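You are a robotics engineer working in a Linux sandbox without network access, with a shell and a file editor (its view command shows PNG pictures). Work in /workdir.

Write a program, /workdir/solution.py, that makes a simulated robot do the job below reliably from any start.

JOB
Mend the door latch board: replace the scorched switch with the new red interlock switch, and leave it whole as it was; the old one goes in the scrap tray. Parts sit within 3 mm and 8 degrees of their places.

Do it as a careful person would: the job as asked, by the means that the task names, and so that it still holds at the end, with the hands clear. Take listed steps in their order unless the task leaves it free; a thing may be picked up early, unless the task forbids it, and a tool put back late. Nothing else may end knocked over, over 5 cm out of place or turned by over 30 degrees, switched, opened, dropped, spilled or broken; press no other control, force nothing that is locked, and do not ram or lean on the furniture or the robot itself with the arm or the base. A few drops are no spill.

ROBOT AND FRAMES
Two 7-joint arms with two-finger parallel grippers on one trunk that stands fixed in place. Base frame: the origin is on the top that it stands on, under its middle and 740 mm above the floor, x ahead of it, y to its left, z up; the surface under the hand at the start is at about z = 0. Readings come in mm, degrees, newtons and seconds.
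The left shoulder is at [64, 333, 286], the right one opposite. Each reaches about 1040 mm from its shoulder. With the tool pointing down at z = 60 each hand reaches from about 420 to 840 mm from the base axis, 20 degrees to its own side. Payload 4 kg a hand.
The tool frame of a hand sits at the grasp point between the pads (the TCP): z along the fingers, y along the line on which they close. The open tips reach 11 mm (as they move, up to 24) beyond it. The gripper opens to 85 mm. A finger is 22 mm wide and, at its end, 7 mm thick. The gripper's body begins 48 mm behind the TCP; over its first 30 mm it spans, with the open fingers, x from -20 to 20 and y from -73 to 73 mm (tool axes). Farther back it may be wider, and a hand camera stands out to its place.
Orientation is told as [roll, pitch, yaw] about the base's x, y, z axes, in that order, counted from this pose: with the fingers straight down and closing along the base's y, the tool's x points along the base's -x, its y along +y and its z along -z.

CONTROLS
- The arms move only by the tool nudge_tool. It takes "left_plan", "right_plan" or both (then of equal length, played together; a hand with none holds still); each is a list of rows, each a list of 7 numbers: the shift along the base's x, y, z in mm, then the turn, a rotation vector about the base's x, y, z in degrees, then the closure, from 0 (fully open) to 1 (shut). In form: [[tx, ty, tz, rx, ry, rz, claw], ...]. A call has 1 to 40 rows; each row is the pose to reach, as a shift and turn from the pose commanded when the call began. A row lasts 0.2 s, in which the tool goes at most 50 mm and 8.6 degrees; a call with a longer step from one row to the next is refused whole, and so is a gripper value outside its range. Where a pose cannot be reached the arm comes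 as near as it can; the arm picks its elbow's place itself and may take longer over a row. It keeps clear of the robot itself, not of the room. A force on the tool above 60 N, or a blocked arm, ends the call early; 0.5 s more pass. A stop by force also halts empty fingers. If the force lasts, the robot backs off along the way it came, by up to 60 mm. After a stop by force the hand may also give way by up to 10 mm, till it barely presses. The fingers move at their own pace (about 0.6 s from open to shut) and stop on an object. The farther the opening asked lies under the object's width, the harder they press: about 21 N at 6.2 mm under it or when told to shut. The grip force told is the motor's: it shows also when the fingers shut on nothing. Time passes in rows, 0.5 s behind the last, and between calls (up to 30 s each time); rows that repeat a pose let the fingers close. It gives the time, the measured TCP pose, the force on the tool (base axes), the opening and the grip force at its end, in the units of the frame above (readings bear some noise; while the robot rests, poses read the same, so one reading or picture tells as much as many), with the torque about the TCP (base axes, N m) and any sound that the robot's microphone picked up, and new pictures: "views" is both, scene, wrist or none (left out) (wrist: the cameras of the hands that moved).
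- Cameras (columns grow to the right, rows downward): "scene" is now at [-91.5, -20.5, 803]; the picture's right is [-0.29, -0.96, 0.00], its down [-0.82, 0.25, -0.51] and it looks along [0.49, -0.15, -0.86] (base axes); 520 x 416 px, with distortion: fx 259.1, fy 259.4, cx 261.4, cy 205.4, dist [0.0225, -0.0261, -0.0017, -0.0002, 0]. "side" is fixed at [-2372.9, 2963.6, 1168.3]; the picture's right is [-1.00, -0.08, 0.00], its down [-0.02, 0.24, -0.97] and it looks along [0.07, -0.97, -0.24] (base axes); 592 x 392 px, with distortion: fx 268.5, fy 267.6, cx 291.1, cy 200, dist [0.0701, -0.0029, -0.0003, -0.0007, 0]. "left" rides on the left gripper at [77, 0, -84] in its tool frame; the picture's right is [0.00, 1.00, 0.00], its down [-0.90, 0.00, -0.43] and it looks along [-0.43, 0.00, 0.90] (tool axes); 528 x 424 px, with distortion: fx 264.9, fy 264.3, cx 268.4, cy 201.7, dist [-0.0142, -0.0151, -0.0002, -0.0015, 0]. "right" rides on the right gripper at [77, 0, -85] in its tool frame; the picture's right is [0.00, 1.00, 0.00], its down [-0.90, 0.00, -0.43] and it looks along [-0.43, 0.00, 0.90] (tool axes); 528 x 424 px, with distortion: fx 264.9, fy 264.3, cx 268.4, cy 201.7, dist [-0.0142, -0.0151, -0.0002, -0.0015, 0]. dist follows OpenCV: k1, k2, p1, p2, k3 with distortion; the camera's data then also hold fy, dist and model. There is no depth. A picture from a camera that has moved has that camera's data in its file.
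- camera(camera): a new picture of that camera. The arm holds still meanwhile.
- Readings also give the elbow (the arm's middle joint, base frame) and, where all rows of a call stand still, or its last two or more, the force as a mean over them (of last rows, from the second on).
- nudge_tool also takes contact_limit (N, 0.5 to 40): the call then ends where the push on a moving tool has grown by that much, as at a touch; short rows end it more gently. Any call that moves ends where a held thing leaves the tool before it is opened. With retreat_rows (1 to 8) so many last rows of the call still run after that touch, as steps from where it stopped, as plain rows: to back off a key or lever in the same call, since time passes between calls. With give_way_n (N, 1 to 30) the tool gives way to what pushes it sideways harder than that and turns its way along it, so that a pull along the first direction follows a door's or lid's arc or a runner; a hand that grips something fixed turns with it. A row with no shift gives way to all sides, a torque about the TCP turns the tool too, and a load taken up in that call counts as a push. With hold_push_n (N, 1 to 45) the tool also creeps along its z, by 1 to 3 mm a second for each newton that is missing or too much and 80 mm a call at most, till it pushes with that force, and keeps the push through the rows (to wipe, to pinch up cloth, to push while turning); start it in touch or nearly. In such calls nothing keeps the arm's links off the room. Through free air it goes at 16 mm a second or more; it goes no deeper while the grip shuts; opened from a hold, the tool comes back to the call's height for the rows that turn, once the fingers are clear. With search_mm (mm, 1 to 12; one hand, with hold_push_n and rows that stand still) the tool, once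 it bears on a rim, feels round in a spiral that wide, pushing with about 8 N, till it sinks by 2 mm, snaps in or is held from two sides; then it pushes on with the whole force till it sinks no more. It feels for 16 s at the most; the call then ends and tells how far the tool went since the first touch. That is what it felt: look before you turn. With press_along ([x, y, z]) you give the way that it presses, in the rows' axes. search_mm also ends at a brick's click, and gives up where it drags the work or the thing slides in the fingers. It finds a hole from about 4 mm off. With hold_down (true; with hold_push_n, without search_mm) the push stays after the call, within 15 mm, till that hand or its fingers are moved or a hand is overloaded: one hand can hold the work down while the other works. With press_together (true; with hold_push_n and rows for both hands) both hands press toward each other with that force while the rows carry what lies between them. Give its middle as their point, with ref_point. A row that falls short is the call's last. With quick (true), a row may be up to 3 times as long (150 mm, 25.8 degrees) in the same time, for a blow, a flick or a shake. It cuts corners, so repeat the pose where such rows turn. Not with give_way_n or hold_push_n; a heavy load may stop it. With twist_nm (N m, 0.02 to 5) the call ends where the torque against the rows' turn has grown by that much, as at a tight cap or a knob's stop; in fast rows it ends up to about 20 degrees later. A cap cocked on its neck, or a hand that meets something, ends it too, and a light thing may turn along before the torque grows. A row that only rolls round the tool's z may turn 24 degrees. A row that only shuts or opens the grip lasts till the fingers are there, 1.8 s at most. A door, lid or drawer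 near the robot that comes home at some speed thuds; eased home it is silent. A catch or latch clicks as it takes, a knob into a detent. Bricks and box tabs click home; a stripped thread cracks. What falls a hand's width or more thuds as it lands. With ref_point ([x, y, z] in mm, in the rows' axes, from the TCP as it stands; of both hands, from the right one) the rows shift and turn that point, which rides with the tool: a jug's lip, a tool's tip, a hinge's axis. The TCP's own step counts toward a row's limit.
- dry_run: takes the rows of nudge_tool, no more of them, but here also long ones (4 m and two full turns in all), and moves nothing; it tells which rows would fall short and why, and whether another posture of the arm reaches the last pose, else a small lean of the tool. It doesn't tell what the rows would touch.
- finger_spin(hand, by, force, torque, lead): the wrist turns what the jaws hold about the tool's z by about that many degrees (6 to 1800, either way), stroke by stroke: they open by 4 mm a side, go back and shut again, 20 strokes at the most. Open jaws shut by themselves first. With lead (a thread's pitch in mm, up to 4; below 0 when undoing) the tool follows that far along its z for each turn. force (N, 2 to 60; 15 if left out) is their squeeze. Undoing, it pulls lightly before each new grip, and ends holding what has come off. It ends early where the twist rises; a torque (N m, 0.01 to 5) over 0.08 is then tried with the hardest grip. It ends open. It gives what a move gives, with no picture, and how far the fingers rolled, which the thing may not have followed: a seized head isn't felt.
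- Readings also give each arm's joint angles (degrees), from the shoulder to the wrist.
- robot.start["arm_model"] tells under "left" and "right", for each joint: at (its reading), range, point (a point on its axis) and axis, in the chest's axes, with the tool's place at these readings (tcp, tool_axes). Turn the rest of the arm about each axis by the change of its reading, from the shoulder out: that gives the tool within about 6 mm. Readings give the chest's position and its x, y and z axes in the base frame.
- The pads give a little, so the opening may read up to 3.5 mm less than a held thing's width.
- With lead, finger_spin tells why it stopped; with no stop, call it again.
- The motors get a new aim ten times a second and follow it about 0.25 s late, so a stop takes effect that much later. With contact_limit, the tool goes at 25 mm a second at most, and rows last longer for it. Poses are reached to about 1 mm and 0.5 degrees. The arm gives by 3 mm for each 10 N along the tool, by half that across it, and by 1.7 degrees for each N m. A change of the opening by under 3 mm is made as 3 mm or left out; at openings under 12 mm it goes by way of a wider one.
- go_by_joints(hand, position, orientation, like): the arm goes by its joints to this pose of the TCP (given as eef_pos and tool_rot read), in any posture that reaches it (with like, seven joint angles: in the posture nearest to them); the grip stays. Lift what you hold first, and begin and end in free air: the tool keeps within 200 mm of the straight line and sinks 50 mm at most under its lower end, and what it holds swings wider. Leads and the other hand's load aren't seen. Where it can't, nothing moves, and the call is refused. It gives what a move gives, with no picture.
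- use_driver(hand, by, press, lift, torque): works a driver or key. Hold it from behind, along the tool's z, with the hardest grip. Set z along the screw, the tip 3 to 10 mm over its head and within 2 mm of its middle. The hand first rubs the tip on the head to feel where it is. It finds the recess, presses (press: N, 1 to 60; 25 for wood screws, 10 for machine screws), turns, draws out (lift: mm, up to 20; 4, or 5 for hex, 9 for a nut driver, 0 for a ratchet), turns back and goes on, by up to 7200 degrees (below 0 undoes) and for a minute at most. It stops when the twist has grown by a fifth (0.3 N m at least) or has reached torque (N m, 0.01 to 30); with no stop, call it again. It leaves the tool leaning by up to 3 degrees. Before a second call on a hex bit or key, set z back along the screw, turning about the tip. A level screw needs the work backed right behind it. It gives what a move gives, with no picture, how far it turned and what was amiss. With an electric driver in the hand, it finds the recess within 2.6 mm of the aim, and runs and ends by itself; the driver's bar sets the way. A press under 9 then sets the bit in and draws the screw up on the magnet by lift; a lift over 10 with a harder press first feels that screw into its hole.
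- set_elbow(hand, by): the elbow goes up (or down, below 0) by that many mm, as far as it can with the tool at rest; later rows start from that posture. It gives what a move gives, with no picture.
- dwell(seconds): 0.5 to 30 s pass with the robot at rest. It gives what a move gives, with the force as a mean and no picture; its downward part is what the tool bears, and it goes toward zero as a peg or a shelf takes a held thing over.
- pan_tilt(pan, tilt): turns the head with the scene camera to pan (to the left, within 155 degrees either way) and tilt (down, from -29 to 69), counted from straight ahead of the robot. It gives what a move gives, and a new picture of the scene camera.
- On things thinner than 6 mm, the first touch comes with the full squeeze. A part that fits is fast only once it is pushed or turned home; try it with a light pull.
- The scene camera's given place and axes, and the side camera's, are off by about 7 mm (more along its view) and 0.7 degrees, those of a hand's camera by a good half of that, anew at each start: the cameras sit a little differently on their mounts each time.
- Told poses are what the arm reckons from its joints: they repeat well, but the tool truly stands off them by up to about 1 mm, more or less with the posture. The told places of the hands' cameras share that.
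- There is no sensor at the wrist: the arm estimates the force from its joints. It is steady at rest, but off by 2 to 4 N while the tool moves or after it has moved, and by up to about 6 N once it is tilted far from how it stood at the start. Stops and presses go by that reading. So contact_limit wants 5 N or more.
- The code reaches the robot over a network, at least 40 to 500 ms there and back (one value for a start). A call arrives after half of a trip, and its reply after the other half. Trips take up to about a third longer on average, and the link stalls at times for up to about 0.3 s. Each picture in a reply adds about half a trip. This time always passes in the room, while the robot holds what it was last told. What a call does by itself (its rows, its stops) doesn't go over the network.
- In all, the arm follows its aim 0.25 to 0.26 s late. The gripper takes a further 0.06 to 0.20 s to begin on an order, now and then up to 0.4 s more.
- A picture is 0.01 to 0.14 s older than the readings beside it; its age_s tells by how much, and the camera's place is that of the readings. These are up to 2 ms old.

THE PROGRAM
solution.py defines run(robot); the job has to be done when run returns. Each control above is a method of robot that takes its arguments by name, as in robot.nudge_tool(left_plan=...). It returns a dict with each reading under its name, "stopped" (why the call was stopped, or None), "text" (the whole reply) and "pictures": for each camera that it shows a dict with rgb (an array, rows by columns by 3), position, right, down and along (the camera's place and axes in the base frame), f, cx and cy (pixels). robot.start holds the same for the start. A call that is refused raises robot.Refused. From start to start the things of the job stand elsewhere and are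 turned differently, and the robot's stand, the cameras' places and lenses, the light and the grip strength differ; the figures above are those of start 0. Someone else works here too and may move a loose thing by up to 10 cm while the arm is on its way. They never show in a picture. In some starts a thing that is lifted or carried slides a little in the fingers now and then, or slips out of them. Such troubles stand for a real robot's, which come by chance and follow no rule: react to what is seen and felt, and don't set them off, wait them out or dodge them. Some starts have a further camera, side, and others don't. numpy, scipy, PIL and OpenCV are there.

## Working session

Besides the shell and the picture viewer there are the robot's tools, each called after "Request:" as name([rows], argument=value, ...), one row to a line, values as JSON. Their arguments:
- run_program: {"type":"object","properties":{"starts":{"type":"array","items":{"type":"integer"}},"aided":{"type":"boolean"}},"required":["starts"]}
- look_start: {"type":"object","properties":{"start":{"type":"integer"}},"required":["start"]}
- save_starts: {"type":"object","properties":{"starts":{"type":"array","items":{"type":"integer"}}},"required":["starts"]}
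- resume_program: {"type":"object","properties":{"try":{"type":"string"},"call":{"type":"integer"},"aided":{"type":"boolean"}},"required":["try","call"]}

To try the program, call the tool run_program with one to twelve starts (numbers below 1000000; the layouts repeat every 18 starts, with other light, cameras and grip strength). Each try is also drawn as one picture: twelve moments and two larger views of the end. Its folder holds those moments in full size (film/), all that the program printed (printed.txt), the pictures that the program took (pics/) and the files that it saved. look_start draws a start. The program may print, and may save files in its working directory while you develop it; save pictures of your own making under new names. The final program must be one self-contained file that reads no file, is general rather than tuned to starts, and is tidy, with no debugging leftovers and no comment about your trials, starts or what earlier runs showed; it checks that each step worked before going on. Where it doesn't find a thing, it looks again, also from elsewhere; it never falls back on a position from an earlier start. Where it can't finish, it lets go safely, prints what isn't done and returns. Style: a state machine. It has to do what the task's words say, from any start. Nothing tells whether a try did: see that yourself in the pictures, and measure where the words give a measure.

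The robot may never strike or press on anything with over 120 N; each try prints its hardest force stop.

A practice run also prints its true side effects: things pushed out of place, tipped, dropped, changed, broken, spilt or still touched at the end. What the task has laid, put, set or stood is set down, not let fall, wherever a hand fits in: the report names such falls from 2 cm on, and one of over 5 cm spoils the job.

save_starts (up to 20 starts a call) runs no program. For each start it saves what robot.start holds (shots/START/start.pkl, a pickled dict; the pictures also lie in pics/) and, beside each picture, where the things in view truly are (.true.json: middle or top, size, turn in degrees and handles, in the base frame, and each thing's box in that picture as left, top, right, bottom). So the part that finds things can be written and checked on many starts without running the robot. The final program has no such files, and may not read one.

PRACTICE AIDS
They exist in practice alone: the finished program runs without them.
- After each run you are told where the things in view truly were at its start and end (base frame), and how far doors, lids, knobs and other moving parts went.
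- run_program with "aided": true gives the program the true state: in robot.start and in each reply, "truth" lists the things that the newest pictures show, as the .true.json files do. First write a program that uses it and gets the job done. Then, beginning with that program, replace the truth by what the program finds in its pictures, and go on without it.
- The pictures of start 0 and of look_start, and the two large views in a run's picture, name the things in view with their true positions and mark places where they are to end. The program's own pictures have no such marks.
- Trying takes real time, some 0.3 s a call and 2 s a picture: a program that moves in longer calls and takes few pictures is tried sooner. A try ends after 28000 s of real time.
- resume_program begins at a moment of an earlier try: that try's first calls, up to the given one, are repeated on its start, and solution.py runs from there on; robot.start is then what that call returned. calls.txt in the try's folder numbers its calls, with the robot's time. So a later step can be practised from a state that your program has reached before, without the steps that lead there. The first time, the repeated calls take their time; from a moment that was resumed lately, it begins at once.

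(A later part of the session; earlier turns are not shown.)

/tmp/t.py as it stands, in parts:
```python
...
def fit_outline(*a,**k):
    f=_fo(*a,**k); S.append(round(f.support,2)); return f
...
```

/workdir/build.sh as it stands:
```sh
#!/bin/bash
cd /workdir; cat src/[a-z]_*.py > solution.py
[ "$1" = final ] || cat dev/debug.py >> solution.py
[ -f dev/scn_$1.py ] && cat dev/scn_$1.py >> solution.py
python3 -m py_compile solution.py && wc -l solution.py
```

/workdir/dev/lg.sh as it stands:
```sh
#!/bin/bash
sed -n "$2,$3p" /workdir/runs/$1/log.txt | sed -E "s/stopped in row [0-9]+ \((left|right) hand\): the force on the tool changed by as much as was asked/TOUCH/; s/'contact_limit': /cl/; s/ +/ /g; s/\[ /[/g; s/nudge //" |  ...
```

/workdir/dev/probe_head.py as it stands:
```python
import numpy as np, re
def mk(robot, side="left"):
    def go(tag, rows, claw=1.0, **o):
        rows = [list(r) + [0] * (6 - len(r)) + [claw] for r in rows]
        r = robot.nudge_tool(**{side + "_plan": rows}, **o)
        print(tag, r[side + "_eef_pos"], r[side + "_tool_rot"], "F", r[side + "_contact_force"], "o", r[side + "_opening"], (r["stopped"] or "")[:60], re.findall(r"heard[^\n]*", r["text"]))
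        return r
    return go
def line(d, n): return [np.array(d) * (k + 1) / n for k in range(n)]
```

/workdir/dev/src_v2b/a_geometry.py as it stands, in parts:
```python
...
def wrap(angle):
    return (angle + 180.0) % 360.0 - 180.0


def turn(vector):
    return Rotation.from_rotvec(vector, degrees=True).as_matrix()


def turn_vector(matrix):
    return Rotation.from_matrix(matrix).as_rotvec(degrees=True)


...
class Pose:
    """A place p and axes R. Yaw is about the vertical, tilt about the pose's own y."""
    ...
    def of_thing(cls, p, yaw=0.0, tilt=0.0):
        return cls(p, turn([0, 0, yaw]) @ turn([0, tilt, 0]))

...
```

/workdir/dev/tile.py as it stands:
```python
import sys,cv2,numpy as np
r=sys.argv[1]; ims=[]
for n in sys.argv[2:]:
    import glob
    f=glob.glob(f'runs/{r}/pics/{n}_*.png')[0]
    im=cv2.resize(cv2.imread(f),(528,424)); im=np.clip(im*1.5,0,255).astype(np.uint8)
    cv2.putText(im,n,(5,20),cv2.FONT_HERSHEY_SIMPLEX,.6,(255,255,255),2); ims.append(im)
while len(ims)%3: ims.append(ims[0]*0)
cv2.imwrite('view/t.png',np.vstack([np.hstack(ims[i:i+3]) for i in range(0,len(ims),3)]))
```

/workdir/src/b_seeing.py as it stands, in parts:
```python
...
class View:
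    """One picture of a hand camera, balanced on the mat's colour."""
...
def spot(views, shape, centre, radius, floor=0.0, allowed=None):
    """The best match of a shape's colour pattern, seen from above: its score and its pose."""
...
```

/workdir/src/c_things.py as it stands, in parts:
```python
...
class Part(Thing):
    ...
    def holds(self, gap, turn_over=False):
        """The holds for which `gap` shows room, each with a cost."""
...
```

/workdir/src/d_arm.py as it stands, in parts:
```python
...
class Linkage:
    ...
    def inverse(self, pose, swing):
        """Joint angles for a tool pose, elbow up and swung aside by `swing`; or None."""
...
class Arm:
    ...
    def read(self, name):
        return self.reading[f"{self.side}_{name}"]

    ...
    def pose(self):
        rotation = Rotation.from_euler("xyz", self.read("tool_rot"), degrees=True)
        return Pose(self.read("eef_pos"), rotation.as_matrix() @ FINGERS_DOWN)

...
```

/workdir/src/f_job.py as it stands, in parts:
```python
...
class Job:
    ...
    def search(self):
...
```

Request:
resume_program(try="040_start79", call=186, aided=true)

```text
start 79: the program ran to its end; ended at 393 s after 19 calls; force stops 0; side effects: lb cap1 is still touched; picture: runs/048_start79/film.png
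truly, at the start (base frame, mm): latch board middle [365.0, -272.0, 24.0], turned -56.0 degrees; grey monitor switch middle [347.0, -237.0, 24.0], turned -56.0 degrees; red interlock switch middle [180.0, -230.0, 5.0], turned -8.0 degrees; blue sensing switch middle [392.0, -303.0, 24.0], turned -56.0 degrees; keeper bar middle [365.0, -272.0, 34.0], turned -56.0 degrees; retainer cap middle [327.0, -216.0, 47.0], turned -56.0 degrees; retainer cap middle [404.0, -328.0, 47.0], turned -56.0 degrees; scorched switch middle [369.0, -270.0, 24.0], turned -56.0 degrees; scrap top [511.0, -387.0, 4.0], turned -45.0 degrees; leaflet middle [481.0, -50.0, 133.0], turned -57.0 degrees; scrap tray middle [511.0, -387.0, 12.0], turned -45.0 degrees
truly, at the end (base frame, mm): latch board middle [365.0, -272.0, 24.0], turned -56.0 degrees; blue sensing switch middle [392.0, -303.0, 24.0], turned -56.0 degrees; keeper bar middle [365.0, -272.0, 34.0], turned -56.0 degrees; retainer cap middle [327.0, -216.0, 47.0], turned -56.0 degrees; retainer cap middle [404.0, -328.0, 49.0], turned -58.0 degrees; scorched switch middle [513.0, -387.0, 9.0], turned -45.0 degrees; scrap top [511.0, -387.0, 4.0], turned -45.0 degrees; scrap tray middle [511.0, -387.0, 12.0], turned -45.0 degrees; leaflet middle [481.0, -50.0, 133.0], turned -57.0 degrees
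lift [408.2, -329.8, 88.9] [0.1, 12.0, 154.2] F [-1.4, -0.8, 0.2] o 0.0  []
open [408.3, -329.8, 88.9] [0.1, 12.0, 154.2] F [-1.5, -0.8, 0.1] o 28.2  []
over [398.8, -325.6, 87.5] [0.1, 12.0, 154.1] F [0.5, -1.1, 0.7] o 28.2  []
down [399.1, -325.8, 68.9] [0.1, 12.0, 154.2] F [-0.5, -1.6, 0.4] o 28.2  []
shut [399.3, -325.3, 69.1] [0.0, 12.0, 154.2] F [-0.2, 0.8, 0.5] o 17.6  []
lift [399.2, -325.0, 69.0] [0.0, 12.0, 154.2] F [2.2, -1.7, -4.1] o 17.6  []
shift [399.2, -325.2, 69.1] [-0.2, 11.9, 154.2] F [1.5, 0.3, -3.5] o 17.6  []
  down [399.2, -325.2, 68.9] [-0.2, 12.2, 154.3] F [-3.3, 9.8, 14.5] o 17.6  []
  up [399.4, -325.3, 68.9] [-0.2, 11.9, 154.2] F [1.5, 0.4, -3.5] o 17.6  []
shift [399.4, -325.4, 68.9] [-0.3, 11.8, 154.2] F [0.5, 3.3, -3.0] o 17.6  []
  down [399.5, -325.5, 68.6] [-0.3, 12.1, 154.3] F [-4.2, 12.3, 14.9] o 17.6  []
  up [399.6, -325.5, 68.6] [-0.3, 11.8, 154.2] F [0.4, 3.5, -3.0] o 17.6  []
shift [399.6, -325.5, 68.6] [-0.3, 11.7, 154.2] F [-0.4, 3.3, -3.1] o 17.6  []
  down [399.8, -325.9, 68.4] [-0.2, 12.0, 154.3] F [-5.2, 12.5, 15.2] o 17.6  []
  up [399.9, -325.9, 68.4] [-0.3, 11.7, 154.2] F [-0.5, 3.4, -3.0] o 17.6  []
shift [399.9, -325.9, 68.4] [-0.3, 11.7, 154.2] F [-0.5, 3.4, -3.0] o 17.6  []
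  down [399.9, -326.0, 68.2] [-0.2, 11.9, 154.2] F [-5.8, 11.7, 14.0] o 17.6  []
  up [400.1, -326.0, 68.1] [-0.3, 11.7, 154.2] F [-0.1, 2.7, -4.3] o 17.6  []
[[327.0, -216.0, 47.0], [404.0, -328.0, 49.0]]
```

```bash
cd /workdir && cat dev/probe_head.py > solution.py; cat >> solution.py <<'E'
def run(robot):
    go = mk(robot)
    q = 1 - 28 / 85.3
    print("start:", robot.start["left_eef_pos"], re.findall(r"heard[^\n]*", robot.start["text"]))
    if robot.start["left_opening"] > 5:
        go("ease", [[0, 0, 7.6]], contact_limit=40)
        go("open", [[0, 0, 0]] * 4, claw=q)
        return
    r = go("lift", line([0, 0, 8.], 2))
    r = go("open", [[0, 0, 0]] * 4, claw=q)
    r = go("over", line(np.array([399.0, -325.6, 88]) - r["left_eef_pos"], 3), claw=q)
    r = go("down", line(np.array([399.0, -325.6, 68.3]) - r["left_eef_pos"], 6), claw=q, contact_limit=7)
    r = go("shut", [[0, 0, 0]] * 4)
    for k in range(9):
        r = go(f"pull {2*k+2}", line([0, 0, 2.], 3))
        if "pop" in r["text"]: break
E
```

```text
(no output)
```

Request:
resume_program(try="040_start79", call=186, aided=true)

```text
start 79: the program ran to its end; ended at 368 s after 14 calls; force stops 0; side effects: lb cap1 is still touched; picture: runs/049_start79/film.png
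truly, at the start (base frame, mm): latch board middle [365.0, -272.0, 24.0], turned -56.0 degrees; grey monitor switch middle [347.0, -237.0, 24.0], turned -56.0 degrees; red interlock switch middle [180.0, -230.0, 5.0], turned -8.0 degrees; blue sensing switch middle [392.0, -303.0, 24.0], turned -56.0 degrees; keeper bar middle [365.0, -272.0, 34.0], turned -56.0 degrees; retainer cap middle [327.0, -216.0, 47.0], turned -56.0 degrees; retainer cap middle [404.0, -328.0, 47.0], turned -56.0 degrees; scorched switch middle [369.0, -270.0, 24.0], turned -56.0 degrees; scrap top [511.0, -387.0, 4.0], turned -45.0 degrees; leaflet middle [481.0, -50.0, 133.0], turned -57.0 degrees; scrap tray middle [511.0, -387.0, 12.0], turned -45.0 degrees
truly, at the end (base frame, mm): latch board middle [365.0, -271.0, 27.0], turned -56.0 degrees; blue sensing switch middle [391.0, -303.0, 28.0], turned -56.0 degrees; keeper bar middle [364.0, -271.0, 37.0], turned -56.0 degrees; retainer cap middle [326.0, -214.0, 48.0], turned -56.0 degrees; scorched switch middle [513.0, -387.0, 9.0], turned -45.0 degrees; scrap top [511.0, -387.0, 4.0], turned -45.0 degrees; scrap tray middle [511.0, -387.0, 12.0], turned -45.0 degrees; leaflet middle [481.0, -50.0, 133.0], turned -57.0 degrees
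start: [408.6, -330.5, 81.6] []
lift [408.2, -329.8, 88.9] [0.1, 12.0, 154.2] F [-1.4, -0.8, 0.2] o 0.0  []
open [408.3, -329.8, 88.9] [0.1, 12.0, 154.2] F [-1.5, -0.8, 0.1] o 28.2  []
over [398.8, -325.6, 87.5] [0.1, 12.0, 154.1] F [0.5, -1.1, 0.7] o 28.2  []
down [399.1, -325.8, 68.9] [0.1, 12.0, 154.2] F [-0.5, -1.6, 0.4] o 28.2  []
shut [399.3, -325.3, 69.1] [0.0, 12.0, 154.2] F [-0.2, 0.8, 0.5] o 17.6  []
pull 2 [399.2, -325.0, 69.0] [0.0, 12.0, 154.2] F [2.0, -1.0, -2.9] o 17.6  []
pull 4 [399.2, -325.1, 69.1] [-0.1, 12.0, 154.2] F [1.8, -2.6, -4.8] o 17.6  []
pull 6 [399.2, -325.0, 69.2] [-0.1, 11.9, 154.2] F [2.5, -4.0, -7.8] o 17.6  []
pull 8 [399.1, -325.1, 69.4] [-0.2, 11.8, 154.1] F [2.0, -1.8, -7.1] o 17.6  []
pull 10 [398.8, -324.6, 71.5] [-0.2, 11.8, 154.2] F [-0.6, -1.4, -9.1] o 17.6  []
pull 12 [398.7, -324.5, 71.9] [-0.2, 11.7, 154.1] F [-0.8, -3.1, -8.6] o 17.6  []
pull 14 [398.2, -324.0, 74.3] [-0.2, 11.6, 154.2] F [-1.1, -1.4, -9.2] o 17.6  []
pull 16 [398.3, -324.1, 73.9] [-0.4, 11.5, 154.1] F [-1.0, -2.2, -7.9] o 17.9  []
pull 18 [398.2, -323.9, 74.6] [-0.4, 11.5, 154.1] F [-0.8, -3.1, -7.8] o 17.6  []
```

Request:
resume_program(try="040_start79", call=175, aided=true)

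```text
start 79: the program ran to its end; ended at 329 s after 2 calls; force stops 0; side effects: none; picture: runs/050_start79/film.png
truly, at the start (base frame, mm): latch board middle [365.0, -272.0, 24.0], turned -56.0 degrees; grey monitor switch middle [347.0, -237.0, 24.0], turned -56.0 degrees; red interlock switch middle [180.0, -230.0, 5.0], turned -8.0 degrees; blue sensing switch middle [392.0, -303.0, 24.0], turned -56.0 degrees; keeper bar middle [365.0, -272.0, 34.0], turned -56.0 degrees; retainer cap middle [327.0, -216.0, 47.0], turned -56.0 degrees; retainer cap middle [404.0, -328.0, 47.0], turned -56.0 degrees; scorched switch middle [369.0, -270.0, 24.0], turned -56.0 degrees; scrap top [511.0, -387.0, 4.0], turned -45.0 degrees; leaflet middle [481.0, -50.0, 133.0], turned -57.0 degrees; scrap tray middle [511.0, -387.0, 12.0], turned -45.0 degrees
truly, at the end (base frame, mm): latch board middle [365.0, -272.0, 24.0], turned -56.0 degrees; blue sensing switch middle [392.0, -303.0, 24.0], turned -56.0 degrees; keeper bar middle [365.0, -272.0, 34.0], turned -56.0 degrees; retainer cap middle [327.0, -215.0, 47.0], turned -56.0 degrees; retainer cap middle [403.0, -328.0, 49.0], turned -55.0 degrees; scorched switch middle [513.0, -387.0, 9.0], turned -45.0 degrees; scrap top [511.0, -387.0, 4.0], turned -45.0 degrees; scrap tray middle [511.0, -387.0, 12.0], turned -45.0 degrees; leaflet middle [481.0, -50.0, 133.0], turned -57.0 degrees
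start: [399.6, -326.0, 69.5] []
ease [399.2, -325.5, 69.8] [0.2, 12.1, 154.1] F [-1.3, 0.0, 2.5] o 17.9  []
open [398.6, -325.1, 69.0] [-0.2, 12.3, 154.0] F [-1.1, -1.1, 0.4] o 28.2  ['heard: snap']
```

```bash
cd /workdir && for f in runs/03[5-8]*/log.txt; do grep -B2 "heard: pop" $f | grep -B2 -v "35.0" | grep -B1 "heard: pop" | grep -v "^--" | sed -E "s/ +/ /g; s/'contact_limit': /cl/" | cut -c1-170 | awk -v f=$f '/pop/ && !/cl35/ {print f; print p; print} {p=$0}'; done; echo; grep -h "35.0.*pop" runs/03[67]*/log.txt | sed -E "s/ +/ /g; s/'contact_limit': /cl/" | cut -c1-150 | head -12; cat runs/040_start87/calls.txt | awk '{printf "%s:%s ", $1, substr($4,1,3)}' | cut -c1-2600; ls runs/040_start87/pics | grep png | tr '\n' ' '
```

```text
runs/036_start61/log.txt
 #43 nudge l n=7 d=[ -0.1 0.2 -19.9] {cl7.0} -> [ 403.5 -322.5 68.9] [-0.2 12. 94.1] F=[ 0.2 -1. 1.3] o=26.6 el=468 
 #44 nudge l n=4 d=[0. 0. 0.] -> [ 403. -322.6 69.3] [-0.1 12.1 94.1] F=[-0.9 -1.9 0.7] o=17.8 el=468 ['heard: pop']
runs/036_start66/log.txt
 #28 nudge r n=7 d=[ 0.1 0.3 -20.1] {cl7.0} -> [230.2 148.4 66.8] [ -0.1 0.2 -11.4] F=[0.2 0.2 0.4] o=27.7 el=592 
 #29 nudge r n=4 d=[0. 0. 0.] -> [230.5 148.9 68.4] [ 0.4 0. -11.4] F=[0. 2.6 1.1] o=17.6 el=594 ['heard: pop']
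runs/036_start66/log.txt
 #44 nudge r n=7 d=[ 0.1 0.2 -19.8] {cl7.0} -> [139.8 46.7 67. ] [ 0. 0. -101.4] F=[ 0.5 -0.1 1.9] o=26.9 el=644 
 #45 nudge r n=4 d=[0. 0. 0.] -> [140.2 46.6 67. ] [ 0.1 0. -101.4] F=[ 2.9 -0.6 1.5] o=17.6 el=644 ['heard: pop']

 #40 nudge r n=8 d=[ 0. 0. 14.] {cl35.0} -> [254.7 204.6 81.8] [ 0.1 0. 138.4] F=[-0.3 -0.8 0.9] o=18.0 el=549 ['heard: pop']
 #58 nudge r n=8 d=[ 0. 0. 14.] {cl35.0} -> [200.6 80.6 81.5] [ 0.1 -0.1 -132.2] F=[-0.7 -2. 0.7] o=18.0 el=634 ['heard: pop']
 #30 nudge r n=8 d=[ 0. 0. 14.] {cl35.0} -> [278. 112.7 81.4] [0. 0. 6.] F=[ 1.8 0.2 -1.9] o=17.7 el=603 ['heard: pop']
 #46 nudge r n=8 d=[ 0. 0. 14.] {cl35.0} -> [223.1 -12. 81.2] [ 0.1 0. -84.1] F=[ 1.4 0.5 -1.1] o=17.7 el=659 ['heard: pop']
 #29 nudge l n=8 d=[ 0. 0. 14.] {cl35.0} -> [248.5 -87.1 81.7] [-0.1 0. 19. ] F=[ 0.6 -0.5 -2.3] o=17.6 el=622 ['heard: pop']
 #45 nudge l n=8 d=[ 0. 0. 14.] {cl35.0} -> [ 352.2 -176.8 81.5] [-0.2 0. 18.8] F=[-0.6 -0.4 -1.8] o=17.6 el=556 ['heard: pop']
 #30 nudge l n=8 d=[ 0. 0. 14.] {cl35.0} -> [ 235.9 -345.1 81.1] [ 0. 0.1 -143.5] F=[ 1.9 -0.7 -0.7] o=17.6 el=438 ['heard: pop']
 #46 nudge l n=8 d=[ 0. 0. 14.] {cl35.0} -> [ 369.1 -325.9 82.6] [ 0. 12.1 125.9] F=[-0.4 1.8 -1.4] o=17.6 el=492 ['heard: pop']
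 #31 nudge r n=8 d=[ 0. 0. 14.] {cl35.0} -> [234.6 184.1 81.4] [ 0.2 -0.1 14.8] F=[-0.2 0.5 0.9] o=17.7 el=577 ['heard: pop']
 #47 nudge r n=8 d=[ 0. 0. 14.] {cl35.0} -> [198.7 53.2 81.6] [ 0.2 0.1 -75.3] F=[-0.1 0.8 1.2] o=17.7 el=644 ['heard: pop']
 #30 nudge r n=8 d=[ 0. 0. 14.] {cl35.0} -> [255.6 59.8 81.3] [ 0. -0.1 -15.1] F=[-1.2 1.2 -2.9] o=17.5 el=631 ['heard: pop']
 #46 nudge r n=8 d=[ 0. 0. 14.] {cl35.0} -> [158.9 -36.1 81.4] [ -0.2 0. -105.7] F=[-2.3 2. 0.2] o=17.5 el=671 ['heard: pop']
1:nud 2:nud 3:nud 4:go_ 5:go_ 6:nud 7:cam 8:nud 9:cam 10:nud 11:cam 12:nud 13:cam 14:nud 15:cam 16:nud 17:cam 18:nud 19:go_ 20:cam 21:nud 22:cam 23:nud 24:nud 25:cam 26:nud 27:cam 28:nud 29:nud 30:nud 31:nud 32:nud 33:cam 34:nud 35:nud 36:nud 37:nud 38:cam 39:nud 40:nud 41:cam 42:nud 43:cam 44:nud 45:nud 46:nud 47:nud 48:nud 49:cam 50:nud 51:nud 52:nud 53:nud 54:cam 55:nud 56:nud 57:cam 58:nud 59:cam 60:nud 61:nud 62:nud 63:nud 64:nud 65:cam 66:nud 67:nud 68:nud 69:nud 70:cam 71:nud 72:nud 73:cam 74:nud 75:cam 76:nud 77:nud 78:nud 79:nud 80:nud 81:cam 82:nud 83:nud 84:nud 85:nud 86:cam 87:nud 88:go_ 89:go_ 90:go_ 91:go_ 92:nud 93:cam 94:nud 95:cam 96:nud 97:cam 98:nud 99:cam 100:nud 101:nud 102:cam 103:nud 104:cam 105:nud 106:nud 107:nud 108:nud 109:nud 110:cam 111:nud 112:cam 113:nud 114:nud 115:nud 116:nud 117:nud 118:cam 119:nud 120:nud 121:cam 122:nud 123:nud 124:go_ 125:cam 126:nud 127:cam 128:nud 129:go_ 130:cam 131:nud 132:cam 133:nud 134:nud 135:cam 136:nud 137:cam 138:nud 139:nud 140:nud 141:nud 142:nud 143:cam 144:nud 145:nud 146:cam 147:nud 148:cam 149:nud 150:cam 151:nud 152:go_ 153:cam 154:nud 155:nud 156:go_ 157:nud 158:cam 159:nud 160:cam 161:nud 162:nud 163:nud 164:nud 165:nud 166:cam 167:nud 168:nud 169:nud 170:nud 171:cam 172:nud 173:nud 174:cam 175:nud 176:cam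 177:nud 178:nud 179:nud 180:nud 181:nud 182:cam 183:nud 184:cam 185:nud 186:nud 187:nud 188:nud 189:nud 190:cam 191:nud 192:go_ 193:go_ 194:go_ 195:go_ 196:nud 197:nud 198:cam 199:nud 200:cam 201:nud 202:nud 203:nud 204:nud 205:nud 206:cam 207:nud 208:cam 209:nud 210:nud 211:nud 212:nud 213:cam 214:nud 215:nud 216:cam 217:nud 218:cam 219:nud 220:nud 221:nud 222:nud 223:nud 224:cam 225:nud 226:cam 227:nud 228:nud 229:nud 230:nud 231:nud 232:nud 233:cam 234:nud 235:nud 236:cam 237:nud 238:cam 239:nud 240:nud 241:nud 242:nud 243:nud 244:cam 245:nud 246:cam 247:nud 248:nud 249:nud 250:nud 251:nud 252:nud 253:cam 254:nud 255:cam 256:nud 257:cam 258:nud 259:nud 260:cam 261:nud 
000_left.png 000_right.png 000_scene.png 000_side.png 009_left.png 012_left.png 014_left.png 017_left.png 020_left.png 022_left.png 026_left.png 029_left.png 033_left.png 035_left.png 043_left.png 050_left.png 054_left.png 056_left.png 063_left.png 070_left.png 074_left.png 076_left.png 083_left.png 089_left.png 092_left.png 095_left.png 101_left.png 107_left.png 116_right.png 118_right.png 120_right.png 122_right.png 126_right.png 128_right.png 135_right.png 137_right.png 144_right.png 147_right.png 152_right.png 154_right.png 157_right.png 159_right.png 163_right.png 165_right.png 171_right.png 174_right.png 177_right.png 179_right.png 182_right.png 188_right.png 190_right.png 196_right.png 202_right.png 205_right.png 207_right.png 213_right.png 216_right.png 222_right.png 231_left.png 233_left.png 240_left.png 242_left.png 247_left.png 250_left.png 252_left.png 259_left.png 261_left.png 268_left.png 271_left.png 273_left.png 280_left.png 282_left.png 289_left.png 292_left.png 294_left.png 297_left.png 
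```

```bash
cd /workdir && sed -n 18,36p runs/040_start79/calls.txt | tr '\n' ';'; python3 dev/tile.py 040_start87 126 128 135 137 144 147 152 154 157
```

```text
18 45.2 s nudge_tool;19 45.4 s camera;20 48.6 s nudge_tool;21 48.7 s camera;22 51.9 s nudge_tool;23 54.0 s nudge_tool;24 54.1 s camera;25 55.1 s nudge_tool;26 55.3 s camera;27 57.5 s nudge_tool;28 59.4 s nudge_tool;29 61.7 s nudge_tool;30 62.8 s nudge_tool;31 64.1 s nudge_tool;32 64.3 s camera;33 66.1 s nudge_tool;34 70.5 s nudge_tool;35 72.3 s nudge_tool;36 74.7 s nudge_tool;
```

View /workdir/view/t.png

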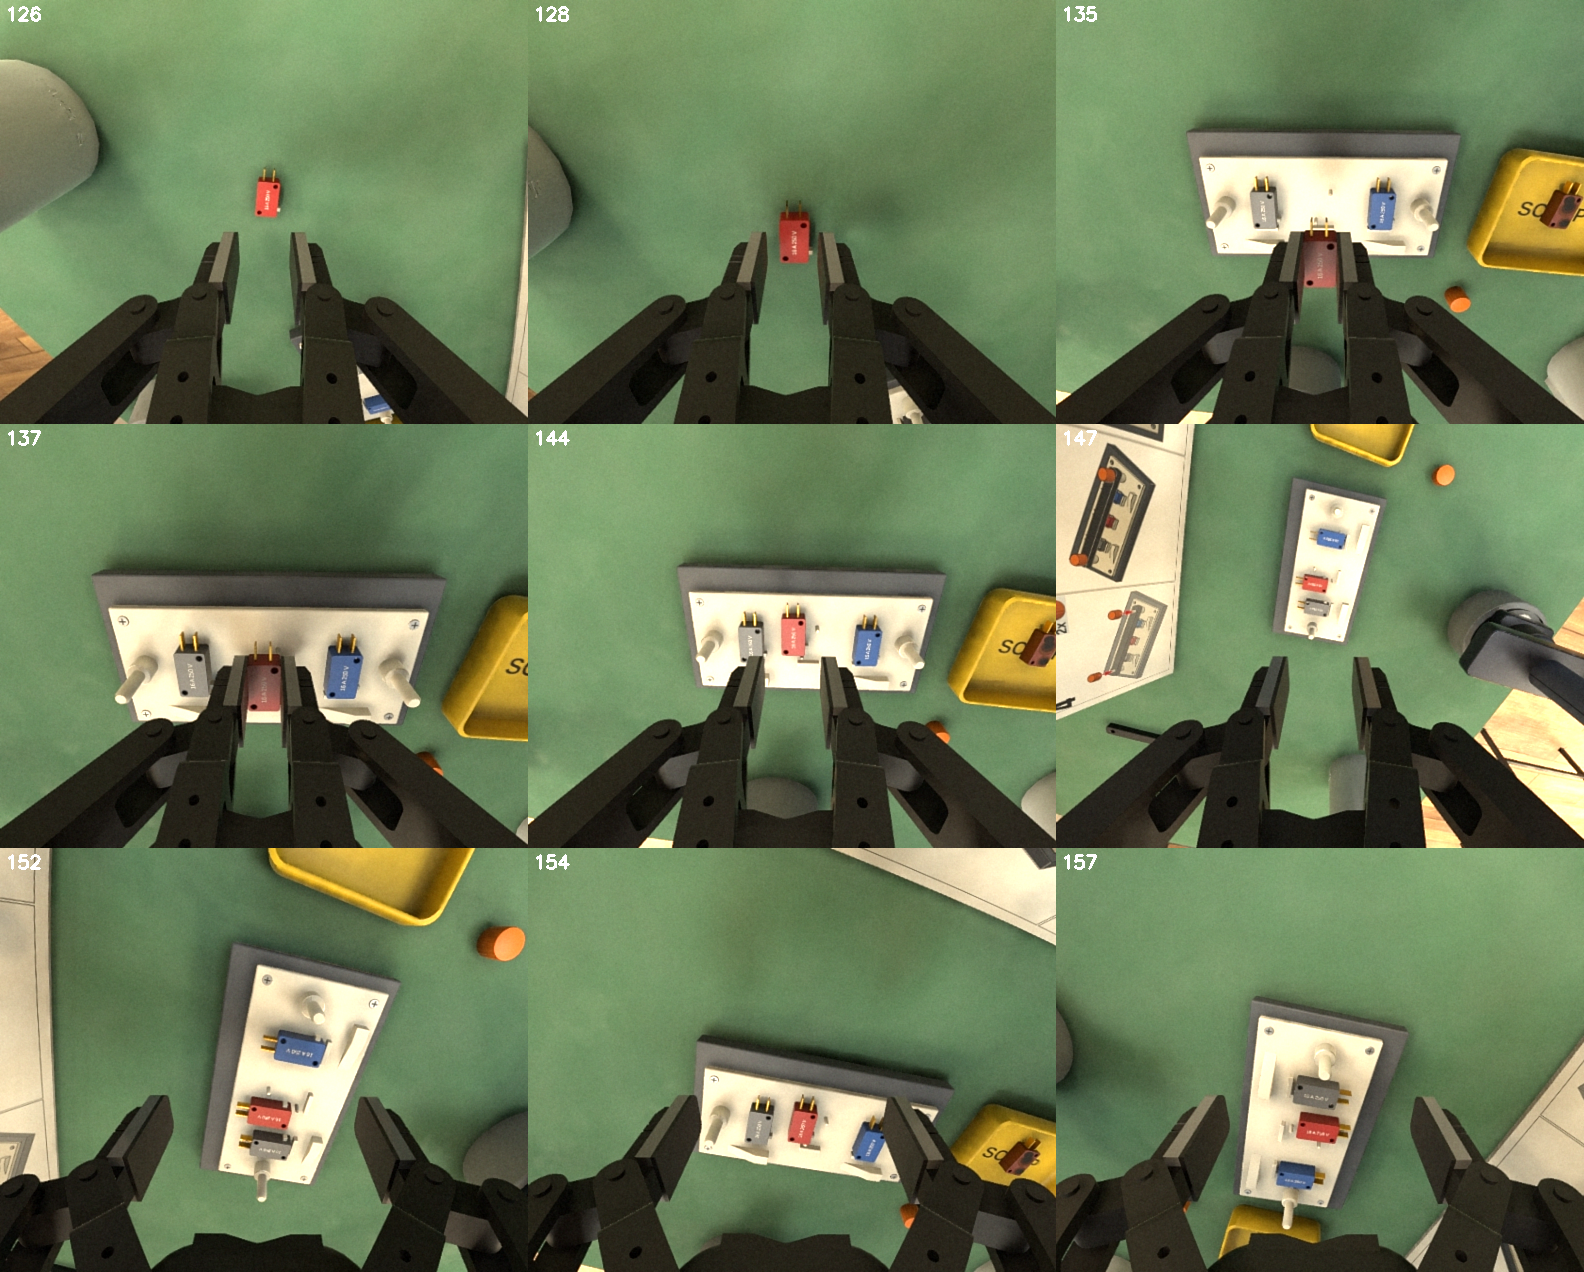

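```bash
cd /workdir && sed -n 110,118p runs/040_start87/calls.txt | tr '\n' ';'; echo; python3 - <<'E'
import glob,re,collections
for pat in ('02[4-9]','03[0-6]','03[78]'):
    c=collections.Counter()
    for f in glob.glob(f'/workdir/runs/{pat}_*/log.txt'):
        st=None
        for l in open(f):
            if l.startswith('=='):
                st=l.split()[1]; c[st]+=st.startswith('fit')
            if 'search_mm' in l: c[st+'_search']+=1; 
    print(pat,{k:v for k,v in c.items() if v})
E
grep -h -B1 search_mm runs/03*/log.txt | grep -v "^--" | sed -E "s/ +/ /g; s/'contact_limit': /cl/; s/stopped in row [0-9]+ \((left|right) hand\)://; s/the force on the tool changed.*/TOUCH/; s/\{'hold_push_n': 9.0, 'search_mm': 4.0\}/S/" | cut -c1-260 | head -40
cat dev/probe_head.py > solution.py; cat >> solution.py <<'E'
def run(robot):
    s = robot.start
    print(s["right_eef_pos"], s["right_tool_rot"], s["right_contact_force"], s["right_opening"], s["stopped"])
    r = robot.camera(camera="right")
    print([t for t in r.get("truth", []) if "red" in t["name"]])
E
```

```text
110 250.2 s camera;111 254.0 s nudge_tool;112 254.1 s camera;113 255.0 s nudge_tool;114 257.5 s nudge_tool;115 270.2 s nudge_tool;116 272.4 s nudge_tool;117 274.2 s nudge_tool;118 274.3 s camera;
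02[4-9] {'fit_switch': 14, 'fit_bar': 14, 'fit_cap': 28}
03[0-6] {'fit_switch': 60, 'fit_bar': 45, 'fit_cap': 101, 'fit_switch_search': 6, 'fit_cap_search': 4}
03[78] {'fit_switch': 9, 'fit_bar': 8, 'fit_cap': 15}
 #165 nudge l n=18 d=[ -0.2 0. -17.9] {cl7.0} -> [248.2 44.4 72.4] [ 0. 0.1 88.4] F=[-0.6 2. 1.2] o=17.7 el=649  TOUCH
 #166 nudge l n=2 d=[0. 0. 0.] S -> [247.9 47.6 64.2] [-0.3 0.4 88.5] F=[2.6 0.8 2.5] o=17.7 el=647  it sank and bears again, or is held from two sides; the commanded pose is now the measured one ['heard: snap']
 #114 nudge r n=17 d=[ 0.1 -0.1 -16.9] {cl7.0} -> [234.2 -1.6 51.9] [ -0.1 0.2 -173.5] F=[ 2. 1. -0.5] o=16.0 el=633  TOUCH
 #115 nudge r n=2 d=[0. 0. 0.] S -> [233.2 -2.3 44.9] [ -0.9 0. -174.1] F=[0.2 2.6 1.5] o=16.0 el=632  it sank and bears again, or is held from two sides; the commanded pose is now the measured one 
 #174 nudge l n=19 d=[ -0.1 0.1 -18. ] {cl7.0} -> [ 442.6 -243.9 72.1] [ 0.4 -0.1 -143.6] F=[ 1.1 -1.4 1.9] o=17.6 el=459  TOUCH
 #175 nudge l n=2 d=[0. 0. 0.] S -> [ 439.3 -245.4 64. ] [ 0.1 0. -143.7] F=[ 3.5 -2.4 2.1] o=17.6 el=455  it sank and bears again, or is held from two sides; the commanded pose is now the measured one ['heard: snap']
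 #187 nudge r n=18 d=[ 0.1 -0.1 -17.1] {cl7.0} -> [223.7 18.6 51.4] [ 0.1 -0.4 -157. ] F=[ 0. -0.6 -1.9] o=16.1 el=620  TOUCH
 #188 nudge r n=2 d=[0. 0. 0.] S -> [223.2 17.7 44.9] [ -0.3 0.2 -157.2] F=[-1.2 1.1 -0.8] o=16.1 el=619  it sank and bears again, or is held from two sides; the commanded pose is now the measured one 
 #369 nudge r n=17 d=[ 0.1 0.2 -16.9] {cl7.0} -> [235.9 194.3 51.7] [ 0. -0.1 -144. ] F=[ 0.1 -3.2 2. ] o=16.1 el=565  TOUCH
 #370 nudge r n=2 d=[0. 0. 0.] S -> [235.9 193.3 45.2] [ -0.1 -0.1 -143.4] F=[ 0. -0.8 1.6] o=16.1 el=562  it sank and bears again, or is held from two sides; the commanded pose is now the measured one 
 #103 nudge r n=18 d=[ -0.1 -0.1 -17.1] {cl7.0} -> [236.8 195.2 50.7] [ -0.1 0.2 -142.1] F=[-0.7 -1.4 -0.6] o=16.0 el=561  TOUCH
 #104 nudge r n=2 d=[0. 0. 0.] S -> [236.7 194.6 44.3] [ 0. -0.2 -142.6] F=[-0.4 -1.2 1.7] o=16.0 el=557  it sank and bears again, or is held from two sides; the commanded pose is now the measured one 
 #139 nudge r n=19 d=[ -0.1 0.1 -18.1] {cl7.0} -> [190.1 243.8 71.7] [ -0.1 0. -112.8] F=[ 0.8 -2.2 -0.7] o=17.7 el=553  TOUCH
 #140 nudge r n=2 d=[0. 0. 0.] S -> [189.7 244. 66.4] [ 0.2 -0.5 -112.9] F=[-0.8 -2.1 0.8] o=17.7 el=549  it sank and bears again, or is held from two sides; the commanded pose is now the measured one ['heard: snap']
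 #114 nudge r n=18 d=[ -0. -0. -17.1] {cl7.0} -> [233. 1.9 51.3] [ 0. -0.1 -172.8] F=[ 0.4 -1.2 2.5] o=16.1 el=631  TOUCH
 #115 nudge r n=2 d=[0. 0. 0.] S -> [231.6 -1.6 44. ] [ -0.4 0.2 -172.9] F=[ 1.5 -0.8 2.7] o=16.1 el=630  it sank and bears again, or is held from two sides; the commanded pose is now the measured one 
 #166 nudge r n=18 d=[ 0.1 0.1 -17.9] {cl7.0} -> [276.1 113.9 71.5] [ -0.2 0.2 -54.1] F=[ 0.9 -1.3 0.4] o=18.1 el=605  TOUCH
 #167 nudge r n=2 d=[0. 0. 0.] S -> [278.4 112.1 63.4] [ 0.3 0.1 -54.2] F=[1.9 0.3 1.7] o=17.7 el=603  it sank and bears again, or is held from two sides; the commanded pose is now the measured one 
 #100 nudge l n=17 d=[ 0. -0.2 -16.8] {cl7.0} -> [ 303.8 -126.2 51.4] [ 0.1 -0.1 -130.5] F=[-0.2 -0.3 -0.8] o=15.9 el=567  TOUCH
 #101 nudge l n=2 d=[0. 0. 0.] S -> [ 304.4 -127.9 44.8] [ -0.5 0.3 -131.3] F=[-0.4 3.2 7.1] o=15.9 el=561 
```

Request:
resume_program(try="040_start87", call=114, aided=true)

```text
start 87: the program ran to its end; ended at 258 s after 1 calls; force stops 0; side effects: lb red is still touched; picture: runs/051_start87/film.png
truly, at the start (base frame, mm): latch board middle [227.0, -3.0, 24.0], turned -83.0 degrees; leaflet middle [486.0, -3.0, 133.0], turned -89.0 degrees; scrap tray middle [237.0, -185.0, 12.0], turned -90.0 degrees
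truly, at the end (base frame, mm): latch board middle [227.0, -3.0, 24.0], turned -83.0 degrees; grey monitor switch middle [227.0, 36.0, 24.0], turned -83.0 degrees; red interlock switch middle [232.0, 1.0, 31.0], turned -83.0 degrees; blue sensing switch middle [236.0, -43.0, 24.0], turned -83.0 degrees; retainer cap middle [142.0, -136.0, 8.0], turned -90.0 degrees; scorched switch middle [246.0, -186.0, 9.0], turned -90.0 degrees; scrap top [237.0, -185.0, 4.0], turned -90.0 degrees; scrap tray middle [237.0, -185.0, 12.0], turned -90.0 degrees; leaflet middle [486.0, -3.0, 133.0], turned -89.0 degrees
[232.2, 2.1, 51.7] [0.0, 0.3, -173.1] [-0.1, -0.9, 1.6] 15.9 stopped in row 9 (right hand): the force on the tool changed by as much as was asked; the commanded pose now lies on the row's line, as far along as the tool got
[{'name': 'red interlock switch', 'centre': [232.0, 1.0, 31.0], 'size': [19.0, 36.0, 10.0], 'yaw': -83.0, 'tilt': 1, 'foot_top_z': [26.0, 36.0]}]
```

Request:
resume_program(try="040_start87", call=115, aided=true)

```text
start 87: the program ran to its end; ended at 270 s after 1 calls; force stops 0; side effects: lb board is still touched; lb red is still touched; picture: runs/052_start87/film.png
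truly, at the start (base frame, mm): latch board middle [227.0, -3.0, 24.0], turned -83.0 degrees; leaflet middle [486.0, -3.0, 133.0], turned -89.0 degrees; scrap tray middle [237.0, -185.0, 12.0], turned -90.0 degrees
truly, at the end (base frame, mm): latch board middle [227.0, -3.0, 24.0], turned -83.0 degrees; grey monitor switch middle [227.0, 36.0, 24.0], turned -83.0 degrees; red interlock switch middle [237.0, 8.0, 25.0], turned -82.0 degrees; blue sensing switch middle [236.0, -43.0, 24.0], turned -83.0 degrees; retainer cap middle [142.0, -136.0, 8.0], turned -90.0 degrees; scorched switch middle [246.0, -186.0, 9.0], turned -90.0 degrees; scrap tray middle [237.0, -185.0, 12.0], turned -90.0 degrees; leaflet middle [486.0, -3.0, 133.0], turned -89.0 degrees
[237.5, 9.3, 45.2] [-0.2, 1.0, -172.2] [-0.4, 0.1, 2.4] 15.9 stopped in row 2 (right hand): it sank and bears again, or is held from two sides; the commanded pose is now the measured one
[{'name': 'red interlock switch', 'centre': [237.0, 8.0, 25.0], 'size': [19.0, 36.0, 10.0], 'yaw': -82.0, 'tilt': 5, 'foot_top_z': [18.0, 32.0]}]
```

```bash
cd /workdir && cat dev/base.py; ./build.sh final >/dev/null; cat > dev/t15.py <<'E'
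exec(open('dev/base.py').read())
import json
from PIL import Image
def nominal(side):
    for f in sorted(glob.glob('runs/037_start7/v*.pkl')):
        d=pickle.load(open(f,'rb'))
        if any(f'look v{f[-7:-4]} {side}' in l for l in open('runs/037_start7/log.txt')):
            v=mk(d); return v.tool.inverse()@v.camera
NOM={s:nominal(s) for s in SIDES}
def pv(run,n,opening,mount=Pose()):
    f=glob.glob(f'runs/{run}/pics/{n}_*.png')[0]; side=f[:-4].split('_')[-1]
    p=json.load(open(f[:-4]+'.json')); p['rgb']=np.array(Image.open(f).convert('RGB'))
    cam=Pose(p['position'],Rotation.from_matrix(np.array([p['right'],p['down'],p['along']]).T).as_matrix())
    return View(p,cam@NOM[side].inverse(),opening,mount)
if __name__=='__main__':
    run='040_start87'
    true=Pose.of_thing([227,-3,0],97); true=true@Pose([0,-4.5,0]); true2=Pose.of_thing([227,-3,0],-83)@Pose([0,-4.5,0]); print(true2.p)
    vs=[pv(run,n,28.5) for n in (116,118,120,122)]
    print([ (v.tool.p.round(0),round(wrap(v.tool.yaw))) for v in vs])
    ms=[spot([v],BOARD,true2.p,40.) for v in vs]; print([(round(m[0],2),m[1].p) for m in ms])
    g=Pose(np.mean([m[1].p for m in ms],axis=0),true2.R)
    for sp in (.4,.1,.02):
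        x=fit_outline(vs,BOARD,g,(10,10,0,0,0,5),mount_spread=(4,4,7,sp,sp,sp),reaches=(20,12,6,3,2,2))
        print(sp,x.pose.p,x.pose.yaw,x.support,x.mount.p,turn_vector(x.mount.R))
        for n,o in ((135,16),(137,16),(144,28),(147,28),(152,85),(154,85),(157,85),(159,85)):
            v=pv(run,n,o,x.mount); f=fit_outline([v],BOARD,x.pose,(5,5,0,0,0,4)); print('  ',n,v.tool.p.round(1),f.pose.p,round(f.pose.yaw,2),round(f.support,2))
E
python3 dev/t15.py
```

```text
import sys; sys.path.insert(0,'dev')
from truth import *
import pickle,time,glob
for f in sorted(glob.glob('src/[a-z]_*.py')): exec(compile(open(f).read(),f,'exec'))
np.set_printoptions(precision=2,suppress=True,linewidth=200)
def mk(d,mount=None):
    v=View(d['pic'],Pose(*d['tool']),d['opening'],mount or Pose()); v.raw=d['pic']['rgb']; return v
def old(f,mount=None):
    d=pickle.load(open(f,'rb')); r=d.get('r') or d.get('rd') or d
    return d,r
def draw(v,items,scale=1,crop=None):
    im=v.raw.copy(); im[v.clear==0]=im[v.clear==0]//2+np.array([0,0,70],np.uint8)
    x0,y0,x1,y1=crop or (0,0,528,424)
    im=cv2.resize(im[y0:y1,x0:x1],None,fx=scale,fy=scale,interpolation=cv2.INTER_CUBIC)
    for shape,pose in items:
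        p=(v.project(pose.apply(shape.corners))-[x0,y0]+.5)*scale-.5
        h=cv2.convexHull(np.clip(p*16,-1e5,1e5).astype(np.int32)); cv2.polylines(im,[h],True,(0,255,255),1,cv2.LINE_AA,4)
    return im
def save(ims,cols,name='a'):
    H=max(i.shape[0] for i in ims);W=max(i.shape[1] for i in ims)
    ims=[cv2.copyMakeBorder(i,0,H-i.shape[0],0,W-i.shape[1],0) for i in ims]
    while len(ims)%cols: ims.append(np.zeros_like(ims[0]))
    cv2.imwrite(f'view/{name}.png',np.vstack([np.hstack(ims[i:i+cols]) for i in range(0,len(ims),cols)])[:,:,::-1])
def ov(f,mount=None,side='right'):
    d=pickle.load(open(f,'rb')); r=d['rep']
    tool=Pose(r[side+'_eef_pos'],Rotation.from_euler('xyz',r[side+'_tool_rot'],degrees=True).as_matrix()@FINGERS_DOWN)
    v=View(d['pic'],tool,r[side+'_opening'],mount or Pose()); v.raw=d['pic']['rgb']; v.opening=r[side+'_opening']; v.name=f.split('/')[-1][:-4]; return v
[222.53  -3.55   0.  ]
[(array([265., -15., 130.]), 18), (array([258., -28., 129.]), -72), (array([181.,   9., 130.]), -162), (array([188.,  24., 130.]), 108)]
[(np.float32(0.74), array([225.53,  -0.55,   0.  ])), (np.float32(0.57), array([222.53,   2.45,   0.  ])), (np.float32(0.66), array([225.53,  -0.55,   0.  ])), (np.float32(0.67), array([225.53,  -0.55,   0.  ]))]
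0.4 [222.98  -2.65   0.  ] -83.49285190930652 0.9896373056994818 [ 3.09 -0.12 -2.59] [-0.2  -0.42 -0.44]
   135 [230.9  -0.9 100.3] [222.63  -2.48   0.  ] -83.4 0.9
   137 [232.1   0.4  56.2] [222.26  -2.82   0.  ] -83.39 0.93
   144 [237.3  10.   99.4] [222.76  -2.68   0.  ] -83.4 0.96
   147 [226.8  -0.9 230.5] [223.27  -2.54   0.  ] -83.53 0.98
   152 [247.9 -25.6  82.2] [223.13  -2.77   0.  ] -83.49 0.97
   154 [275.8  30.7  81.3] [222.94  -2.61   0.  ] -83.38 0.91
   157 [219.2  58.5  81.5] [222.76  -2.68   0.  ] -83.54 0.96
   159 [191.6   1.4  81.9] [223.12  -2.76   0.  ] -83.44 0.78
0.1 [222.98  -2.65   0.  ] -83.51348256454905 0.9883268482490273 [ 2.79 -0.1  -2.46] [-0.19 -0.35 -0.39]
   135 [230.9  -0.9 100.3] [222.69  -2.45   0.  ] -83.44 0.91
   137 [232.1   0.4  56.2] [222.33  -2.74   0.  ] -83.44 0.93
   144 [237.3  10.   99.4] [222.8   -2.63   0.  ] -83.44 0.96
   147 [226.8  -0.9 230.5] [223.17  -2.61   0.  ] -83.55 0.98
   152 [247.9 -25.6  82.2] [223.25  -2.73   0.  ] -83.52 0.97
   154 [275.8  30.7  81.3] [222.98  -2.51   0.  ] -83.47 0.91
   157 [219.2  58.5  81.5] [222.63  -2.62   0.  ] -83.56 0.95
   159 [191.6   1.4  81.9] [223.06  -2.8    0.  ] -83.49 0.78
0.02 [222.98  -2.65   0.  ] -83.68720399000784 0.9701298701298702 [ 1.29  0.16 -1.53] [-0.02 -0.04 -0.05]
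   135 [230.9  -0.9 100.3] [223.04  -2.18   0.  ] -83.77 0.91
   137 [232.1   0.4  56.2] [222.77  -2.22   0.  ] -83.78 0.94
   144 [237.3  10.   99.4] [223.11  -2.28   0.  ] -83.77 0.96
   147 [226.8  -0.9 230.5] [222.8   -3.14   0.  ] -83.72 0.98
   152 [247.9 -25.6  82.2] [224.02  -2.55   0.  ] -83.75 0.95
   154 [275.8  30.7  81.3] [223.4   -1.79   0.  ] -83.92 0.91
   157 [219.2  58.5  81.5] [221.84  -2.3    0.  ] -83.74 0.91
   159 [191.6   1.4  81.9] [222.55  -3.04   0.  ] -83.92 0.79
```

```bash
cd /workdir && cat > dev/t16.py <<'E'
exec(open('dev/base.py').read())
import re,collections
out=collections.defaultdict(list)
for r in sorted(glob.glob('runs/03[0-8]_*')):
    if not glob.glob(r+'/log.txt'): continue
    L=open(r+'/log.txt').read().split('\n'); st=None
    for i,l in enumerate(L):
        if l.startswith('=='): st=l.split()[1]
        m=re.match(r'    fit (SWITCH|CAP|BAR) .* y(\S+) t.* d=\[(.*)\] dy=(\S+) sup=(\S+)',l)
        if m and st.startswith('fit_'):
            j=i
            while 'look' not in L[j]: j-=1
            n=int(re.search(r'v(\d+)',L[j]).group(1)); d=pickle.load(open(f'{r}/v{n:03d}.pkl','rb'))
            if not d['hold']: continue
            tool=Pose(*d['tool']); dd=np.array(m.group(3).split(),float)@turn(tool.yaw*UP)
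            second='contact_limit' in L[j-1]
            out[m.group(1),second].append((dd[0],dd[1],d['hold'][1][1],float(m.group(5)),r[5:],n))
for k,v in sorted(out.items()):
    a=np.array([x[:4] for x in v]); print(k,len(a),'dx mean %.2f sd %.2f max %.2f'%(a[:,0].mean(),a[:,0].std(),abs(a[:,0]).max()),'| dy mean %.2f sd %.2f max %.2f'%(a[:,1].mean(),a[:,1].std(),abs(a[:,1]).max()),'| y before sd %.2f max %.2f'%(a[:,2].std(),abs(a[:,2]).max()),'| y after sd %.2f max %.2f'%((a[:,1]+a[:,2]).std(),abs(a[:,1]+a[:,2]).max()),'sup %.2f min %.2f'%(a[:,3].mean(),a[:,3].min()))
    if k[1]: print('    ',[(x[4],x[5],round(x[0],1),round(x[1]+x[2],1)) for x in v if abs(x[1]+x[2])>1.0 or abs(x[0])>1.2])
pickle.dump(dict(out),open('/tmp/holds.pkl','wb'))
E
python3 dev/t16.py
```

```text
('BAR', False) 48 dx mean -0.11 sd 0.61 max 2.07 | dy mean -0.02 sd 0.62 max 1.82 | y before sd 0.26 max 0.63 | y after sd 0.54 max 1.20 sup 0.87 min 0.65
('BAR', True) 48 dx mean 0.16 sd 0.46 max 1.75 | dy mean 0.05 sd 0.39 max 0.91 | y before sd 0.54 max 1.20 | y after sd 0.48 max 1.08 sup 0.86 min 0.63
     [('032_start9', 136, np.float64(1.7), np.float64(-0.6)), ('036_start56', 40, np.float64(0.4), np.float64(1.0)), ('038_start2', 44, np.float64(0.4), np.float64(1.1))]
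('CAP', False) 93 dx mean 0.22 sd 0.88 max 3.06 | dy mean 0.17 sd 0.67 max 1.66 | y before sd 0.32 max 0.97 | y after sd 0.64 max 1.49 sup 0.90 min 0.62
('CAP', True) 93 dx mean -0.28 sd 0.68 max 2.14 | dy mean 0.05 sd 0.46 max 1.43 | y before sd 0.64 max 1.48 | y after sd 0.69 max 1.74 sup 0.71 min 0.56
     [('030_start10', 51, np.float64(-0.2), np.float64(1.3)), ('030_start11', 94, np.float64(-0.9), np.float64(1.0)), ('030_start12', 82, np.float64(-0.2), np.float64(1.7)), ('030_start14', 78, np.float64(-0.1), np.float64(1.4)), ('031_start33', 47, np.float64(-2.1), np.float64(0.2)), ('031_start37', 40, np.float64(-1.2), np.float64(0.7)), ('031_start42', 38, np.float64(-0.2), np.float64(1.1)), ('031_start42', 43, np.float64(1.3), np.float64(0.4)), ('032_start15', 81, np.float64(-0.2), np.float64(1.4)), ('032_start16', 71, np.float64(-1.9), np.float64(0.4)), ('032_start9', 141, np.float64(-1.3), np.float64(-1.1)), ('033_start13', 73, np.float64(-1.1), np.float64(1.0)), ('035_start45', 38, np.float64(-0.3), np.float64(1.4)), ('035_start45', 43, np.float64(-0.1), np.float64(1.1)), ('035_start51', 47, np.float64(-1.6), np.float64(0.2)), ('036_start56', 45, np.float64(0.1), np.float64(1.0)), ('036_start56', 52, np.float64(0.9), np.float64(1.2)), ('036_start57', 43, np.float64(1.0), np.float64(-1.0)), ('036_start58', 42, np.float64(0.0), np.float64(-1.2)), ('036_start58', 47, np.float64(-1.5), np.float64(-0.7)), ('036_start59', 45, np.float64(-1.9), np.float64(-1.0)), ('036_start60', 38, np.float64(0.2), np.float64(1.1)), ('036_start66', 43, np.float64(-0.6), np.float64(1.3)), ('037_start37', 38, np.float64(-1.6), np.float64(1.1)), ('037_start55', 38, np.float64(0.3), np.float64(-1.3)), ('038_start2', 49, np.float64(-1.2), np.float64(0.5))]
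('SWITCH', False) 48 dx mean 0.25 sd 1.01 max 2.41 | dy mean 0.04 sd 0.80 max 1.77 | y before sd 0.31 max 0.73 | y after sd 0.72 max 1.52 sup 0.92 min 0.57
('SWITCH', True) 48 dx mean -0.23 sd 0.36 max 0.98 | dy mean 0.12 sd 0.54 max 2.58 | y before sd 0.72 max 1.53 | y after sd 0.75 max 2.75 sup 0.88 min 0.37
     [('030_start12', 66, np.float64(-0.4), np.float64(1.2)), ('031_start42', 28, np.float64(0.6), np.float64(1.1)), ('035_start51', 32, np.float64(-1.0), np.float64(2.7)), ('036_start57', 28, np.float64(-0.2), np.float64(1.6)), ('036_start63', 28, np.float64(-0.4), np.float64(1.2)), ('037_start55', 28, np.float64(-0.4), np.float64(1.0))]
```

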